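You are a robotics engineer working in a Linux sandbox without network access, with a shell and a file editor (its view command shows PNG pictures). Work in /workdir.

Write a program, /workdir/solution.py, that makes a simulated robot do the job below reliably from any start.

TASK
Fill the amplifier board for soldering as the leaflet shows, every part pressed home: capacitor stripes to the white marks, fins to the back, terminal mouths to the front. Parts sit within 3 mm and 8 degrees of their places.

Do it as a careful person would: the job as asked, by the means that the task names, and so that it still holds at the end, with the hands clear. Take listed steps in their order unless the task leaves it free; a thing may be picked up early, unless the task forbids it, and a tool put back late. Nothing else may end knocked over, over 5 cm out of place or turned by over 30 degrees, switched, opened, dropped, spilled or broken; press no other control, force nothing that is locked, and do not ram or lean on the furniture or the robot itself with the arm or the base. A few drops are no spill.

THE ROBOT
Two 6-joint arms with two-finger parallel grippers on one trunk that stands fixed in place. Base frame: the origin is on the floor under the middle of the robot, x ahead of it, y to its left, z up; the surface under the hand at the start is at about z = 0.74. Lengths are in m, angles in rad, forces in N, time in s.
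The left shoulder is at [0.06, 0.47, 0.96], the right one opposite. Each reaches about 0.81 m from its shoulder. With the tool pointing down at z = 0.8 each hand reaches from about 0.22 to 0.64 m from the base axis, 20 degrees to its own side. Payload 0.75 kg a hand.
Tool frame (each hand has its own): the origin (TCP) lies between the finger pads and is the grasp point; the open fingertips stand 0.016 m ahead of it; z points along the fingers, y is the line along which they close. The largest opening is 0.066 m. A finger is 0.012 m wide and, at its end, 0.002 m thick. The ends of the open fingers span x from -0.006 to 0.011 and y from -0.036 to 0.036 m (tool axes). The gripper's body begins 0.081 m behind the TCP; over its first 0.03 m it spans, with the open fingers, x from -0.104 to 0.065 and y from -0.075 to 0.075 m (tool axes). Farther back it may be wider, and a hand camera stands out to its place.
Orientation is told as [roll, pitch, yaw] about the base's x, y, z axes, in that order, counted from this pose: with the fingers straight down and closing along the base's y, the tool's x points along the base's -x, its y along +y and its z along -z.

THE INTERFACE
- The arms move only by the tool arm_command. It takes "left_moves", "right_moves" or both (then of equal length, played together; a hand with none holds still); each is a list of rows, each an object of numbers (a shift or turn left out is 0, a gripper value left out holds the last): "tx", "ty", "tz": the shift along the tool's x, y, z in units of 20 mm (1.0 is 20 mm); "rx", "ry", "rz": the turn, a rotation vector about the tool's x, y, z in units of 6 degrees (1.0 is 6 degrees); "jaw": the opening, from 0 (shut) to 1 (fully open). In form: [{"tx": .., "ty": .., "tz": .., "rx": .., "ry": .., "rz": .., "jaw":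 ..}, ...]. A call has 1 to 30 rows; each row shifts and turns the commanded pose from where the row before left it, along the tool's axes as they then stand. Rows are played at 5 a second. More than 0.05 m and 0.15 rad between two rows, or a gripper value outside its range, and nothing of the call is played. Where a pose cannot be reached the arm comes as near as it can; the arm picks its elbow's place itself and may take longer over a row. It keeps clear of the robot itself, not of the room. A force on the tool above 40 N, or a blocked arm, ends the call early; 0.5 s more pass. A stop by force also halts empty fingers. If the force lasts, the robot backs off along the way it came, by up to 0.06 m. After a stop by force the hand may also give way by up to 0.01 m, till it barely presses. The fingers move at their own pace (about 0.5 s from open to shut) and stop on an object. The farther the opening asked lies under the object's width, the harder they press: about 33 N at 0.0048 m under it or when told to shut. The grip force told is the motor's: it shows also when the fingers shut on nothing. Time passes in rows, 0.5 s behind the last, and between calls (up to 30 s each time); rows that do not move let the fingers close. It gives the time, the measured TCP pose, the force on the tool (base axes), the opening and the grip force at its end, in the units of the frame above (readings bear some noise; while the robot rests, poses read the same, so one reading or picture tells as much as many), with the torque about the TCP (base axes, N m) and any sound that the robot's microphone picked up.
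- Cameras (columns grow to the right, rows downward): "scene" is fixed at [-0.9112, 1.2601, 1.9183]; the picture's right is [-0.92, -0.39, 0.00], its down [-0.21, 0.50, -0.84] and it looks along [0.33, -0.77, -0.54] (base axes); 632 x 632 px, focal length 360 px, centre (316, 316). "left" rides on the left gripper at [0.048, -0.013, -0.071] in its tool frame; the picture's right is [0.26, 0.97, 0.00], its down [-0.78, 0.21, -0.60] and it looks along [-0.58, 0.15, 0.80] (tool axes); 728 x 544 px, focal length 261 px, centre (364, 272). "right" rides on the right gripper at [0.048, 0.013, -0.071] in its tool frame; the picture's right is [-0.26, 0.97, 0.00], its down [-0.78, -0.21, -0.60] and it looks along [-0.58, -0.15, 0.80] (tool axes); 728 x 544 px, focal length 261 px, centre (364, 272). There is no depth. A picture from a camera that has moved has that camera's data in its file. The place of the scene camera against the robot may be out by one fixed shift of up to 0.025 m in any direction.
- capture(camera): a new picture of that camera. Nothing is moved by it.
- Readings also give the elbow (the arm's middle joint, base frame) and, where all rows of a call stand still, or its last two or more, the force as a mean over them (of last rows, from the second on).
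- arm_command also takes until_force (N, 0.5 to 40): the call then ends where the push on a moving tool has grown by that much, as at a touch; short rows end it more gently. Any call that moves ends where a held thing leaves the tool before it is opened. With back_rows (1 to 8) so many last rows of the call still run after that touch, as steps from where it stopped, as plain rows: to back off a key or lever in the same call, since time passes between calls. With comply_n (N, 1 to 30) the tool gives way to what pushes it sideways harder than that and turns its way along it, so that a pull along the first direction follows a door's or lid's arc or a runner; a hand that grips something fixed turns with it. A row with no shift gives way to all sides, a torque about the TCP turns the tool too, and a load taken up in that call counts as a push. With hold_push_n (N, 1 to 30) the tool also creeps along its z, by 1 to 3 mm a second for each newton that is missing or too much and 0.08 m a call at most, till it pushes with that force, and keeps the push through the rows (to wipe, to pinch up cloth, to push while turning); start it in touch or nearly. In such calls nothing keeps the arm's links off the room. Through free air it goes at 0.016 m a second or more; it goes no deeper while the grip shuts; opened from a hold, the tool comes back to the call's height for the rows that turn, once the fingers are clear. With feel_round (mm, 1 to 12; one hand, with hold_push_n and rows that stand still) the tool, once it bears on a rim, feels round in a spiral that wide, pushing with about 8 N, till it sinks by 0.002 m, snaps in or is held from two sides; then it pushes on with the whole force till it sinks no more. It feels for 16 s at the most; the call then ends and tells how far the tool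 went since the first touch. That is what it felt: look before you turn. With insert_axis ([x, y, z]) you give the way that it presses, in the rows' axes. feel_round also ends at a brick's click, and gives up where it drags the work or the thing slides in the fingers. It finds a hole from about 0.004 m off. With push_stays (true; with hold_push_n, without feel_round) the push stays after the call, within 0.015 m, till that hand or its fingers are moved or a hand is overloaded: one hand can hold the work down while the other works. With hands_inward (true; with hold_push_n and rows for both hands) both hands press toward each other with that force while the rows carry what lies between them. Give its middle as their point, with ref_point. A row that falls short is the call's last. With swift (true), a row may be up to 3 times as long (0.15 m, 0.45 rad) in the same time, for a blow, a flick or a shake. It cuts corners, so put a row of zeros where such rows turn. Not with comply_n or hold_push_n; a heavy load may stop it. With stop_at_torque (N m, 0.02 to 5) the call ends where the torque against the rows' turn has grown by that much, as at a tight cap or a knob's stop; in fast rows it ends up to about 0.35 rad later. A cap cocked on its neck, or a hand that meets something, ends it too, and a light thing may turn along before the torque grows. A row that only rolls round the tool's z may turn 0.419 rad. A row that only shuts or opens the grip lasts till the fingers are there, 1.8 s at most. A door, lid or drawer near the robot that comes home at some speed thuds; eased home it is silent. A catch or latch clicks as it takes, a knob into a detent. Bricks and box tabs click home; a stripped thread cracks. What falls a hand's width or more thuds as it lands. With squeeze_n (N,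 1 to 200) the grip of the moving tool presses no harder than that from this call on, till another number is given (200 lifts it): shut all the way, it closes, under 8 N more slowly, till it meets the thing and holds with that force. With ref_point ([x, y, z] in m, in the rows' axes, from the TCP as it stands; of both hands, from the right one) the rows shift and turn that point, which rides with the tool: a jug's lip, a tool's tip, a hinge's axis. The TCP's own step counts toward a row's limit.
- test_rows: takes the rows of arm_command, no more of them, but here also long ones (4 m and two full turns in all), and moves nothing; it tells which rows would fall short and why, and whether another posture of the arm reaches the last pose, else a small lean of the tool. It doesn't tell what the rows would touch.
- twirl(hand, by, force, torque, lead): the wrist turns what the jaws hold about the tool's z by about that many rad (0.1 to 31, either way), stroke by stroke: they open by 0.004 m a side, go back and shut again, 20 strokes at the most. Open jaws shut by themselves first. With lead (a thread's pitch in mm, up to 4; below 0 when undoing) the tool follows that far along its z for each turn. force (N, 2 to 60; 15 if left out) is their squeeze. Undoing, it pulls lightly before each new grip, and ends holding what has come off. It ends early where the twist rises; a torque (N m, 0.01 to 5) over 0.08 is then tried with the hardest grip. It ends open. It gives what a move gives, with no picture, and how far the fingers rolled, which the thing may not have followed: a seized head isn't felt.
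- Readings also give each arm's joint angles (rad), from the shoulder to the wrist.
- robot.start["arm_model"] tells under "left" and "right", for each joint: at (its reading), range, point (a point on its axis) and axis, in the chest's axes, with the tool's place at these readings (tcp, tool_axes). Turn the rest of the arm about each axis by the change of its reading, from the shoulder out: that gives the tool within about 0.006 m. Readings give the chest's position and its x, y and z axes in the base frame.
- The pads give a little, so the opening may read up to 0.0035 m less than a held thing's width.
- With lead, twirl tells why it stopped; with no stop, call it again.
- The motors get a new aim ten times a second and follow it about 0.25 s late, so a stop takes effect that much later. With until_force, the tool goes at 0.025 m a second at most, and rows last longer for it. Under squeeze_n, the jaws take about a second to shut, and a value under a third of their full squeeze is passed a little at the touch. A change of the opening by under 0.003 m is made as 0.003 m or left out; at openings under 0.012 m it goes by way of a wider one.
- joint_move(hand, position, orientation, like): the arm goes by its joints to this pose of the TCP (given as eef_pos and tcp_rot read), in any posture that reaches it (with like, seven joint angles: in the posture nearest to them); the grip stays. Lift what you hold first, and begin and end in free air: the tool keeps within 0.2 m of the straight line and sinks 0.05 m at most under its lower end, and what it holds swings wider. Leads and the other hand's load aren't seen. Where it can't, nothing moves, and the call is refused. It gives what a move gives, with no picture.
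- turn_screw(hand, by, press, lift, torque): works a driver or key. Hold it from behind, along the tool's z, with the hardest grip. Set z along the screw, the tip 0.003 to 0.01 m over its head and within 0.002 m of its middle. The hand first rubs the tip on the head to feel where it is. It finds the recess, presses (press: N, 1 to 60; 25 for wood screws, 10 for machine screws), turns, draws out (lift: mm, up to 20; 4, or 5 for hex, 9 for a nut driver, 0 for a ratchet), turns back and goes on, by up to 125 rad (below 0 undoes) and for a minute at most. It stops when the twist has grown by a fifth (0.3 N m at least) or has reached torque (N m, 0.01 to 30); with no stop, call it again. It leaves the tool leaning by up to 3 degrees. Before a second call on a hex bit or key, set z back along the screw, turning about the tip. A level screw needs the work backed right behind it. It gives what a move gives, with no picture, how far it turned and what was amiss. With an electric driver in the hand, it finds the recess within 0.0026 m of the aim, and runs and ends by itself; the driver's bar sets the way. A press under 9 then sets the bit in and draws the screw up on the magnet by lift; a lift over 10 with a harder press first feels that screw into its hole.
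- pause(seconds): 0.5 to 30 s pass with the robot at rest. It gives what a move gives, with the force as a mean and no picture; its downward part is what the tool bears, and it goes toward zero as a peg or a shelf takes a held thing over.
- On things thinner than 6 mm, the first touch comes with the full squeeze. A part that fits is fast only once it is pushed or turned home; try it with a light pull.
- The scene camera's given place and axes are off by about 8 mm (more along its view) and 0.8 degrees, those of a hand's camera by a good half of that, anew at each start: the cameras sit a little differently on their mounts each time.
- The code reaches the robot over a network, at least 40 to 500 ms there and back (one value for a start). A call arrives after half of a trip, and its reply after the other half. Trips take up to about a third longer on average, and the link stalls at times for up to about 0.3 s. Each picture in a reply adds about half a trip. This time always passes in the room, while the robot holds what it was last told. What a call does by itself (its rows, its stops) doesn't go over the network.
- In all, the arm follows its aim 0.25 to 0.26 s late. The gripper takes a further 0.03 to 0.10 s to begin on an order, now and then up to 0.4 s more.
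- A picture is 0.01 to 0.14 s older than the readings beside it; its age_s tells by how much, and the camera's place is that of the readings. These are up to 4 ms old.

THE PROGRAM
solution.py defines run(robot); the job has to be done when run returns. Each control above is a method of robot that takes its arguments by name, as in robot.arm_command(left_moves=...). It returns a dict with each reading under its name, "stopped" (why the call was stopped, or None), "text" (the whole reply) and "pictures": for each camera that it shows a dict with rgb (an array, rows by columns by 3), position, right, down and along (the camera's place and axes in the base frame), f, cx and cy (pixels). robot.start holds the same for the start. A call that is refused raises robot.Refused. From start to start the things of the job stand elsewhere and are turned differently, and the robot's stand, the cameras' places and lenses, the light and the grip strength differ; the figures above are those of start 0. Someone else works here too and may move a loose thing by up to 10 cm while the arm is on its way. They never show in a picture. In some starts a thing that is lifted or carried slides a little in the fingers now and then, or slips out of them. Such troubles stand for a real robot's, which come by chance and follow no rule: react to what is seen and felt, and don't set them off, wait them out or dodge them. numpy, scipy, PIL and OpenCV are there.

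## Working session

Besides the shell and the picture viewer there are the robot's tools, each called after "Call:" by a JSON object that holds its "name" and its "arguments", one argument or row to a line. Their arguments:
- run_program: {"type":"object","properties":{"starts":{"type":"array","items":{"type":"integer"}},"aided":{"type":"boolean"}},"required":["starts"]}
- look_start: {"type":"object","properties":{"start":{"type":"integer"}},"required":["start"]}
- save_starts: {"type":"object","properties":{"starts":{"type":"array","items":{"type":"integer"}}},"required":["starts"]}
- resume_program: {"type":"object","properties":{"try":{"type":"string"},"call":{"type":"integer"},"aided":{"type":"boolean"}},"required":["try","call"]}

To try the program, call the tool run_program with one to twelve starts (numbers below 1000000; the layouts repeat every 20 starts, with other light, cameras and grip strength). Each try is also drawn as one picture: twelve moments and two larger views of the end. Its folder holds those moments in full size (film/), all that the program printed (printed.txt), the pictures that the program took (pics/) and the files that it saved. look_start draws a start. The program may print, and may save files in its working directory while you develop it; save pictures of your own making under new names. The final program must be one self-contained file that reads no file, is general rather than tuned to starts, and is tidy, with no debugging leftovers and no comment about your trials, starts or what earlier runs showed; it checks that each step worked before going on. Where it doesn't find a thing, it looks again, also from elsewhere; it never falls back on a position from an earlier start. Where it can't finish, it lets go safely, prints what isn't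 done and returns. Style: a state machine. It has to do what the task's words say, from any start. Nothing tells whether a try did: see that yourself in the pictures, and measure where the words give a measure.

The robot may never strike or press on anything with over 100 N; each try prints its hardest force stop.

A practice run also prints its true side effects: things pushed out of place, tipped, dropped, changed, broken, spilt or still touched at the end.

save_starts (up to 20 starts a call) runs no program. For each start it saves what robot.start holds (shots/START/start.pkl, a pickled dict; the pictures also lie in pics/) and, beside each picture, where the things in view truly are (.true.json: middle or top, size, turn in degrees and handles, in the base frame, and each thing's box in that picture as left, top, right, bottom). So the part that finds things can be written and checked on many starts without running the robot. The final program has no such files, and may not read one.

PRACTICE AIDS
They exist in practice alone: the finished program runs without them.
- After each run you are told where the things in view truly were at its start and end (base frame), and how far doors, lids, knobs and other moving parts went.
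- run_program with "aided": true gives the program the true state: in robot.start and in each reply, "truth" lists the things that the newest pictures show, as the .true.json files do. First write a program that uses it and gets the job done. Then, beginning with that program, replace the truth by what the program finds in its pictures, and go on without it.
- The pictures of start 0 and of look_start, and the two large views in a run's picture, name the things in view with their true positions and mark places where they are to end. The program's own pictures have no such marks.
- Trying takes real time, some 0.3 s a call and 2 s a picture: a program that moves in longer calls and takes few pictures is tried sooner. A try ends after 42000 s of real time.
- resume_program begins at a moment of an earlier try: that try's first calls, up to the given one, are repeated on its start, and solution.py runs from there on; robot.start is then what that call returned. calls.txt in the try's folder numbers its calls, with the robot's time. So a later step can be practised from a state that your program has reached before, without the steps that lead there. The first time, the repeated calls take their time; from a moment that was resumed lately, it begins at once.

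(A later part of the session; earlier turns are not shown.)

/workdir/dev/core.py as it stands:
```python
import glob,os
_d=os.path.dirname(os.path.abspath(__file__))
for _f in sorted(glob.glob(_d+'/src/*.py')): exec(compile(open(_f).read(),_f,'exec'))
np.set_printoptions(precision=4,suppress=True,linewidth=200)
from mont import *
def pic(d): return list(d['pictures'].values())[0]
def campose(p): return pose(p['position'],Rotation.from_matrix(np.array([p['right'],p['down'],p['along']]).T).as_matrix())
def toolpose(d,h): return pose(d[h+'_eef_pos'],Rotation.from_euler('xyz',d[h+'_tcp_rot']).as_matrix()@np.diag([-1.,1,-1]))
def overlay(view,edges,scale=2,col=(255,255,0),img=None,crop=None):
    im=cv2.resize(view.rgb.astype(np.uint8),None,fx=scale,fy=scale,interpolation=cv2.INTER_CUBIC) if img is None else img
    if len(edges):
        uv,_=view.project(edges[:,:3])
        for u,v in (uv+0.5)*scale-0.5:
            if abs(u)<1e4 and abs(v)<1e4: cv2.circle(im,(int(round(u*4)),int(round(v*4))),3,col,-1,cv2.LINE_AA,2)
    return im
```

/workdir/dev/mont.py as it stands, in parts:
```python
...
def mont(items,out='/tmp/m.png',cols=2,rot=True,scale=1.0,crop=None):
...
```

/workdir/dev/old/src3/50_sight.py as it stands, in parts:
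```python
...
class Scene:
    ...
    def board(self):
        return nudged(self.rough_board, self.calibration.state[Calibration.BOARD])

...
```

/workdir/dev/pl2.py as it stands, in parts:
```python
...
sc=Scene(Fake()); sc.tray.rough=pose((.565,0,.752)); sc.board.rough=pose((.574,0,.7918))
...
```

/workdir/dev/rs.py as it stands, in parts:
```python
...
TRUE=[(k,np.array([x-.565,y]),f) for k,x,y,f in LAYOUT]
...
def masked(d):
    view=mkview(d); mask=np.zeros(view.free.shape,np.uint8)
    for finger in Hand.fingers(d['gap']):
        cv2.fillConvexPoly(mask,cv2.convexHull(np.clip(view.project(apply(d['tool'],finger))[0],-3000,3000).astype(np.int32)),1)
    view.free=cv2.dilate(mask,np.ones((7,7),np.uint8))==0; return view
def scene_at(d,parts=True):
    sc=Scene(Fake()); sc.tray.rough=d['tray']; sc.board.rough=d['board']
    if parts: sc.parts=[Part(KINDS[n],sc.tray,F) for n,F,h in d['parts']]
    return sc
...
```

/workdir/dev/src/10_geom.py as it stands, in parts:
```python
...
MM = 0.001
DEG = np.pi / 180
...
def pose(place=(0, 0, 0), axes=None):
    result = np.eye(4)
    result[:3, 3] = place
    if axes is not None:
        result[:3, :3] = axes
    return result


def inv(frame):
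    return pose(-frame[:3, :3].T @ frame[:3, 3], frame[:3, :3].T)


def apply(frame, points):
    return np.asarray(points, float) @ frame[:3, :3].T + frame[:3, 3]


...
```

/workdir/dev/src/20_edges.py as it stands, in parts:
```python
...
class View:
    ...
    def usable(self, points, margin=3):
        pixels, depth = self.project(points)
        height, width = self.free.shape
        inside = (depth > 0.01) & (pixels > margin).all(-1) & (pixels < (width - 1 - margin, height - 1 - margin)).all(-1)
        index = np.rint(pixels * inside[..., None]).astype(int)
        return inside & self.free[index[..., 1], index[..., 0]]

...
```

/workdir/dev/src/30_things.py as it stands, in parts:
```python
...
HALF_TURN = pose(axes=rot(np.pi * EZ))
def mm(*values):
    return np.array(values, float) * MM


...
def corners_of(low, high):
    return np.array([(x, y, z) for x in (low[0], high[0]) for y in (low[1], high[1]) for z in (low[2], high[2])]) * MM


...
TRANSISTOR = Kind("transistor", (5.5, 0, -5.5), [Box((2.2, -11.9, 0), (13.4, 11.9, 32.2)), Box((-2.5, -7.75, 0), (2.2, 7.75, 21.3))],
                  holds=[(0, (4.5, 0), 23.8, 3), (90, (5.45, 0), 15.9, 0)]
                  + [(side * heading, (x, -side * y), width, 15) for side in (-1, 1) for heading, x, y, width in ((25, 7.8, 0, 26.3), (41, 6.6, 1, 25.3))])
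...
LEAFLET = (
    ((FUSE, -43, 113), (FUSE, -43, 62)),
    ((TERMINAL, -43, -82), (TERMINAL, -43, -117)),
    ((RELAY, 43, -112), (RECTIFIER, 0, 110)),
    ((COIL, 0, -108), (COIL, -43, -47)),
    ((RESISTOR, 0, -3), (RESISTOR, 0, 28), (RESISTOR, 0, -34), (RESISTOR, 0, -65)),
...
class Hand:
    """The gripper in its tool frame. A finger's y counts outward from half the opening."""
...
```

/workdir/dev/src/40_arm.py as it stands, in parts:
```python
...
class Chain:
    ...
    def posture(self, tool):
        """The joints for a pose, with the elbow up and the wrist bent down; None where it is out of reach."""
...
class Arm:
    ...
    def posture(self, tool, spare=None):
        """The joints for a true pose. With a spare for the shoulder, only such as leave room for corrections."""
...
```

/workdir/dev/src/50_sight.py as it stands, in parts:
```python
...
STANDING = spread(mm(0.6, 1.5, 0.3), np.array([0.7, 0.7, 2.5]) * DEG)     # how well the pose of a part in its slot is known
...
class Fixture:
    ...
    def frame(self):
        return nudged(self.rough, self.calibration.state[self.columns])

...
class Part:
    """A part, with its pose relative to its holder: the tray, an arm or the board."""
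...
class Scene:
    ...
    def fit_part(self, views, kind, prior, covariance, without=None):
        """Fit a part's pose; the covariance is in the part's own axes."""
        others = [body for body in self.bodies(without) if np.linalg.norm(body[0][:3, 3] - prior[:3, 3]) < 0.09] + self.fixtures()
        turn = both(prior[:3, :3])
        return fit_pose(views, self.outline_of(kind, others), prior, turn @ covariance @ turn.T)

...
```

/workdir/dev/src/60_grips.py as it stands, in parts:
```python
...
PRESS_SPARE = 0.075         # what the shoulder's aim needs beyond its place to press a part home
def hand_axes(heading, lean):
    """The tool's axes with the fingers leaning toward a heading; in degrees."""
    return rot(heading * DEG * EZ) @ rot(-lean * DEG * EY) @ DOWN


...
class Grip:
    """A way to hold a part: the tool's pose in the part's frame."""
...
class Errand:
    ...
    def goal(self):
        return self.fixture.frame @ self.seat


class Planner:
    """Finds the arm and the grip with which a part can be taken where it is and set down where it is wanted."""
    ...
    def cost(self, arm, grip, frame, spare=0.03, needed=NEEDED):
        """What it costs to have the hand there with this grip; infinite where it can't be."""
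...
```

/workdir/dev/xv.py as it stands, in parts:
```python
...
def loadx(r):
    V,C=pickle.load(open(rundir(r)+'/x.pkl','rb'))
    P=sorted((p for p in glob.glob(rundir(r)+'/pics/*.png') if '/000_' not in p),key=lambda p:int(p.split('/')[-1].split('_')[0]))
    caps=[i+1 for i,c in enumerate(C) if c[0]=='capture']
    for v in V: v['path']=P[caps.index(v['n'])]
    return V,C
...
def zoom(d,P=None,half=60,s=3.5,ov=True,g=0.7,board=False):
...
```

View /tmp/m.png

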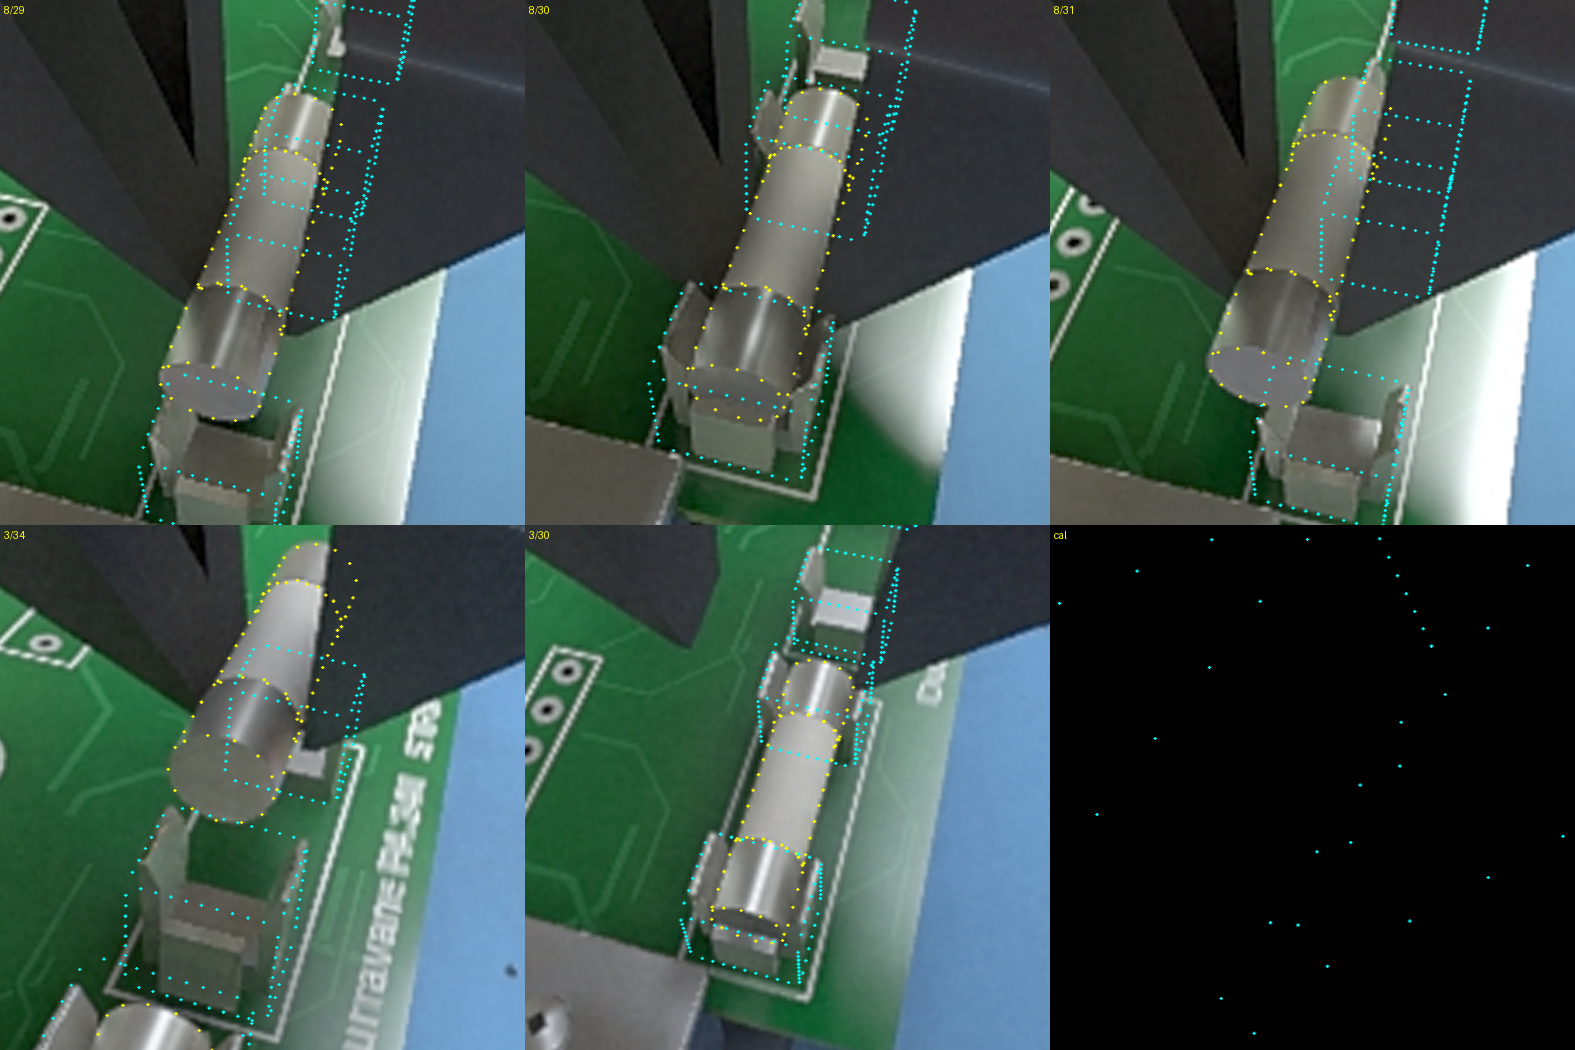

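```bash
cd /workdir/dev && cat > t7.py <<'E'
from xv import *
np.set_printoptions(precision=1)
for r in ('020','021_start2','021_start3','021_start6','021_start8'):
    V,C=loadx(r); out=[]
    for i,d in enumerate(V):
        if d['tag']!='PRESS_HOME' or not any(h and n=='fuse' for n,F,h in d['parts']): continue
        F=[F for n,F,h in d['parts'] if h][0]; rel=inv(d['tool'])@F
        n=d['n']; told=toolpose(next(c[2] for c in C[n-1::-1] if c[0]!='capture'),'left'); end=V[i+1]['n'] if i+1<len(V) else len(C)
        seq=[c[2] for c in C[n:end] if c[0]!='capture']; hit=[c for c in seq if c['left_ft_force'][2]>14]
        if not hit: continue
        T=inv(d['board'])@d['tool']@inv(told)@toolpose(hit[0],'left'); y0=113 if T[1,3]>.088 else 62
        pad=apply(T,Hand.PAD)*1e3-(-43,y0,0); sg=np.sign(T[1,0]) # tool x along +y => rear is +y
        a,b=apply(T,mm((6.5,0,17),(23.8,0,-44.5)))*1e3; rear=(a+(b-a)*(14.5-a[2])/(b[2]-a[2]))[1]-y0
        a,b=apply(T,mm((-1.5,0,15.5),(-23.5,0,-45)))*1e3; front=(a+(b-a)*(14.5-a[2])/(b[2]-a[2]))[1]-y0
        fz=(T@rel)[:3,3]*1e3-(-43,y0,4.5)
        print(r,i,'lean %.0f'%np.degrees(np.arcsin(-T[2,0])),'pad back %.1f z %.1f'%(pad[1]*sg,pad[2]),'rear edge %.1f front %.1f'%(rear*sg,front*sg),'fuse',fz,'SNAP' if any('snap' in c.get('heard','') for c in seq) else '')
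        out.append(1)
        if len(out)>5: break
E
python3 t7.py
```

```text
020 29 lean -0 pad back 0.5 z 10.3 rear edge 7.1 front -6.3 fuse [-0.3  0.4  2.1] SNAP
020 34 lean 21 pad back 1.5 z 9.9 rear edge 11.5 front -3.4 fuse [-0.1  1.8  2.6] 
020 35 lean 24 pad back 1.8 z 10.9 rear edge 11.5 front -3.0 fuse [0.6 2.2 3.8] 
020 36 lean 24 pad back -0.9 z 7.4 rear edge 11.9 front -5.3 fuse [ 0.3 -0.4  0.3] 
020 37 lean 17 pad back -1.6 z 4.7 rear edge 10.7 front -7.1 fuse [-0.5 -0.9  1.7] 
020 39 lean 17 pad back -0.3 z 4.2 rear edge 12.6 front -5.8 fuse [0.2 1.2 1.8] 
021_start2 29 lean 0 pad back -0.6 z 10.4 rear edge 6.0 front -7.3 fuse [-0.5  0.3  1.5] SNAP
021_start3 29 lean 6 pad back 0.6 z 6.7 rear edge 9.4 front -6.4 fuse [ 0.7  0.3 -1.2] SNAP
021_start3 34 lean 24 pad back 1.1 z 11.2 rear edge 10.6 front -3.7 fuse [-0.   0.1  3.3] 
021_start3 35 lean 25 pad back 1.4 z 11.4 rear edge 10.9 front -3.3 fuse [0.1 0.5 3.6] 
021_start3 36 lean 24 pad back 1.4 z 11.5 rear edge 10.7 front -3.3 fuse [-0.1  0.5  3.7] 
021_start3 37 lean 25 pad back 1.7 z 11.5 rear edge 11.1 front -3.0 fuse [0.  0.9 3.7] 
021_start3 39 lean 25 pad back 1.3 z 10.2 rear edge 11.8 front -3.3 fuse [-0.1  0.6  2.5] 
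021_start6 31 lean 7 pad back 0.2 z 9.1 rear edge 8.1 front -6.1 fuse [0.5 0.3 2.1] SNAP
021_start6 36 lean 25 pad back 0.2 z 10.8 rear edge 10.2 front -4.5 fuse [ 0.1 -0.2  2.3] 
021_start6 37 lean 25 pad back 0.2 z 11.2 rear edge 9.9 front -4.5 fuse [ 0.  -0.2  2.9] 
021_start6 38 lean 25 pad back 0.4 z 11.3 rear edge 9.9 front -4.3 fuse [-0.2  0.   2.9] 
021_start6 39 lean 25 pad back -1.1 z 13.5 rear edge 6.6 front -6.0 fuse [ 0.1 -1.4  5.1] 
021_start6 41 lean 25 pad back 0.2 z 11.1 rear edge 9.8 front -4.5 fuse [ 0.1 -0.2  2.8] 
021_start8 29 lean 6 pad back 1.5 z 8.3 rear edge 9.6 front -5.2 fuse [-0.5 -0.5  0.9] 
021_start8 30 lean 3 pad back 2.4 z 11.6 rear edge 8.9 front -3.7 fuse [-2.4  0.3  4.3] 
021_start8 31 lean 6 pad back 1.2 z 8.3 rear edge 9.2 front -5.5 fuse [-0.4 -1.5  2.5] 
021_start8 32 lean 6 pad back 2.0 z 9.1 rear edge 9.7 front -4.5 fuse [-0.5 -0.4  3.8] 
021_start8 34 lean 6 pad back 1.5 z 7.8 rear edge 9.9 front -5.2 fuse [-0.2 -0.4  3.1] 
021_start8 35 lean 6 pad back 1.6 z 8.3 rear edge 9.7 front -5.0 fuse [-0.3 -0.3  3.6] 
```

```bash
cd /workdir/dev && cat > pl3.py <<'E'
from pl2 import *
sc.parts=[Part(k,sc.board,sc.board.frame@pose(mm(x,y,0))) for st in LEAFLET[1:7] for k,x,y in st]
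T=Part(TRANSISTOR,sc.tray,pose((.64,.28,.7645))); sc.parts.append(T); P=Planner(sc,T); goal=sc.board.frame@pose(mm(41,-20,0))
pts=np.array([(2.2,-11.9),(13.4,-11.9),(2.2,11.9),(13.4,11.9)])
for arm in sc.arms[:1]:
  for play in (8,5):
    print('play',play)
    for hd in (0,-10,-18,-25,-33,-41,-50,-65,-80,-90):
        c=np.array([-np.sin(hd*DEG),np.cos(hd*DEG)]); p=pts if hd>-45 else np.vstack([pts,[(-2.5,-7.75),(-2.5,7.75)]]); w=np.ptp(p@c); mid=(p[np.argmax(p@c)]+p[np.argmin(p@c)])/2 if hd%90 else (6.,0); out=[]
        for lean in range(36,76,3):
            for h in np.arange(7,30,2):
                g=Grip(pose(mm(*mid,h),hand_axes(hd,lean))@pose(-Hand.PAD),w*MM); g.opening=(w+play)*MM
                if arm.posture(goal@g.tool,PRESS_SPARE) is None: break
                if P.cost(arm,g,goal,PRESS_SPARE)<np.inf: out.append('%d:h%d'%(lean,h)); break
        print('  ',hd,round(w,1),out)
E
python3 pl3.py
```

```text
play 8
   0 23.8 []
   -10 25.4 []
   -18 26.1 []
   -25 26.3 []
   -33 26.1 []
   -41 25.3 []
   -50 24.8 []
   -65 22.7 []
   -80 19.1 []
   -90 15.9 []
play 5
   0 23.8 []
   -10 25.4 []
   -18 26.1 []
   -25 26.3 []
   -33 26.1 []
   -41 25.3 []
   -50 24.8 []
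   -65 22.7 []
   -80 19.1 []
   -90 15.9 []
```

```bash
cd /workdir/dev && python3 - <<'E'
from xv import *
V,_=loadx('021_start2')
it=[]
for i,d in enumerate(V):
    if 655<d['n']<780: print(i,d['n'],d['tag'],d['hand'])
sel=[i for i,d in enumerate(V) if 645<d['n']<775]
print(sel)
E
dev=1; grep -A1 -E "^transistor" ../runs/021_start2/log.txt | grep appro | cut -c1-160
```

```text
116 665 APPROACH left
117 672 APPROACH left
118 683 APPROACH left
119 694 GRASP left
120 696 CARRY left
121 698 SET_DOWN left
122 708 RELEASE left
123 710 APPROACH left
124 722 APPROACH left
125 738 APPROACH right
126 755 GRASP right
127 757 CARRY right
128 759 PRESS_HOME right
129 778 RELEASE right
[115, 116, 117, 118, 119, 120, 121, 122, 123, 124, 125, 126, 127, 128]
   appro v115 0.74/0.82 mv 0.4 fit 0.54/0.22 [-0.1 -0.2  0.3] [0.  0.7 1.6] gap 33.5 ([0.645, 0.28], -90.0, 0, 0.758)
   appro v116 0.76/0.87 mv 0.2 fit 0.59/0.23 [-0.4  0.5  0.4] [-0.   0.8 -2. ] gap 33.5 ([0.645, 0.28], -90.0, 0, 0.758)
   appro v117 0.79/0.88 mv 0.2 fit 0.59/0.29 [-0.3 -2.1  0.2] [0.2 0.1 7. ] gap 33.2 ([0.645, 0.279], -85.0, 0, 0.758)
   appro v118 0.00/0.83 mv 0.8 fit 0.60/0.24 [ 0.1 -0.5  0.1] [ 0.1  0.3 -1. ] gap 31.3 ([0.645, 0.278], -85.0, 0, 0.758)
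   appro v123 0.62/0.78 mv 0.8 fit 0.60/0.29 [-0.1  0.1  0.1] [ 0.3 -0.3  1.2] gap 31.9 ([0.57, 0.353], -91.0, 0, 0.758)
   appro v124 0.60/0.78 mv 0.3 fit 0.61/0.27 [ 0.  -1.7  0.2] [-0.1  0.1  7. ] gap 33.5 ([0.57, 0.352], -84.0, 0, 0.758)
   appro v125 0.61/0.78 mv 0.7 fit 0.54/0.24 [-0.1  0.1 -0.1] [-0.1  0.8 -2.1] gap 33.5 ([0.646, -0.21], -90.0, 0, 0.758)
   appro v158 0.67/0.67 mv 0.7 fit 0.16/0.02/0.25/0.44 [ 3.2  3.  -0.3] [  2.9   1.  179.9] gap 31.9 ([0.618, -0.02], -90.0, 2, 0.785)
   appro v159 0.85/0.80 mv 0.8 fit 0.13/0.02/0.13/0.29 [0. 0. 0.] [0. 0. 0.] gap 31.9 ([0.618, -0.02], -90.0, 2, 0.785)
```

```bash
cd /workdir/dev && cat > rs2.py <<'E'
from rs import *
for r in sys.argv[1:]:
    V,_=loadx(r); S=[v for v in V if v['tag']=='STOCK'][:14]; sc=scene_at(S[-1],False); out=[]
    for k,xy,f in TRUE:
        if not k.polar: continue
        views=[masked(d) for d in S if (d['hand']=='left')==(xy[1]>0)]; frame=sc.tray.frame@pose((*xy,.0125))
        views=sorted((view for view in views if view.usable(apply(frame, corners_of((-8, -15, 0), (8, 15, 25)))).mean() > 0.7),key=lambda view: np.linalg.norm(view.camera[:3, 3] - apply(frame, mm(-70, 0, 90))))[:3]
        if f: frame=frame@HALF_TURN
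        a,b=[sc.fit_part(views,k,F,STANDING) for F in (frame,frame@HALF_TURN)]
        out.append('%s%s %.0f'%(k.name[:4],'f'*f,a.evidence-b.evidence))
    print(r,', '.join(out))
E
python3 rs2.py 020 021_start2 021_start3 021_start6 021_start8; cat > t8.py <<'E'
from rs import *
it=[]
for r in ('021_start2','021_start3','021_start6','021_start8'):
    V,_=loadx(r); S=[v for v in V if v['tag']=='STOCK' and v['hand']=='right'][:7]
    for xy in ((-75,-210),(0,-280)):
        P=apply(S[0]['tray'],mm(*xy,22)); 
        for d in sorted((d for d in S if masked(d).usable(P+mm((0,12,0),(0,-12,0))).all()),key=lambda d:np.linalg.norm(d['camera'][:3,3]-P-mm(-70,0,80)))[:3]:
            it.append(('',zoom(d,P,half=40,s=3,ov=False)))
mont(it,cols=6,rot=False)
E
python3 t8.py
```

```text
020 big  40, big f 46, medi 36, medi 27, slimf 22, slim 28, tran 125, tran 110, relaf 27, rect 17, term 9, termf 3
021_start2 big  40, big f 54, medi 38, medi 24, slimf 20, slim 29, tran 125, tran 108, relaf 27, rect 23, term 6, termf 4
021_start3 big  42, big f 43, medi 39, medi 28, slimf 22, slim 33, tran 123, tran 121, relaf 10, rect 21, term 9, termf 12
021_start6 big  38, big f 48, medi 32, medi 33, slimf 16, slim 33, tran 137, tran 134, relaf 18, rect 30, term 9, termf 9
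021_start8 big  42, big f 43, medi 32, medi 33, slimf 23, slim 34, tran 132, tran 117, relaf 20, rect 26, term -15, termf 18
```

```bash
cd /workdir/dev && wc -l src/* && cat mk.sh && cat src/00_head* src/10_geom*
```

```text
   11 src/00_head.py
   54 src/10_geom.py
  289 src/20_edges.py
  200 src/30_things.py
  304 src/40_arm.py
  239 src/50_sight.py
  144 src/60_grips.py
  156 src/70_hands.py
  202 src/80_job.py
 1599 total
#!/bin/bash
cd /workdir/dev; cat src/*.py "$@" > ../solution.py; cd ..; python3 -c "import solution"
"""Fill the amplifier board as the leaflet shows."""
from enum import Enum, auto
from functools import lru_cache, partial

import cv2
import numpy as np
from scipy import ndimage
from scipy.optimize import linear_sum_assignment
from scipy.spatial import ConvexHull
from scipy.spatial.transform import Rotation

# ---------------------------------------------------------------- geometry

MM = 0.001
DEG = np.pi / 180
EX, EY, EZ = np.eye(3)


def rot(vector):
    return cv2.Rodrigues(np.asarray(vector, float))[0]


def rotvec(matrix):
    return Rotation.from_matrix(matrix).as_rotvec()


def pose(place=(0, 0, 0), axes=None):
    result = np.eye(4)
    result[:3, 3] = place
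    if axes is not None:
        result[:3, :3] = axes
    return result


def inv(frame):
    return pose(-frame[:3, :3].T @ frame[:3, 3], frame[:3, :3].T)


def apply(frame, points):
    return np.asarray(points, float) @ frame[:3, :3].T + frame[:3, 3]


def nudged(frame, step):
    """The frame shifted by step[:3] and turned about its origin by step[3:], in the parent's axes."""
    return pose(frame[:3, 3] + step[:3], rot(step[3:]) @ frame[:3, :3])


def raised(frame, height):
    return pose(frame[:3, 3] + height * EZ, frame[:3, :3])


def difference(frame, other):
    """The step that nudges other into frame."""
    return np.r_[frame[:3, 3] - other[:3, 3], rotvec(frame[:3, :3] @ other[:3, :3].T)]


def spread(shift, turn):
    """A covariance for a pose from the standard deviations of its shift and turn."""
    return np.diag(np.r_[np.ones(3) * shift, np.ones(3) * turn] ** 2)


def unit(vector):
    return vector / np.maximum(np.linalg.norm(vector, axis=-1, keepdims=True), 1e-12)
```

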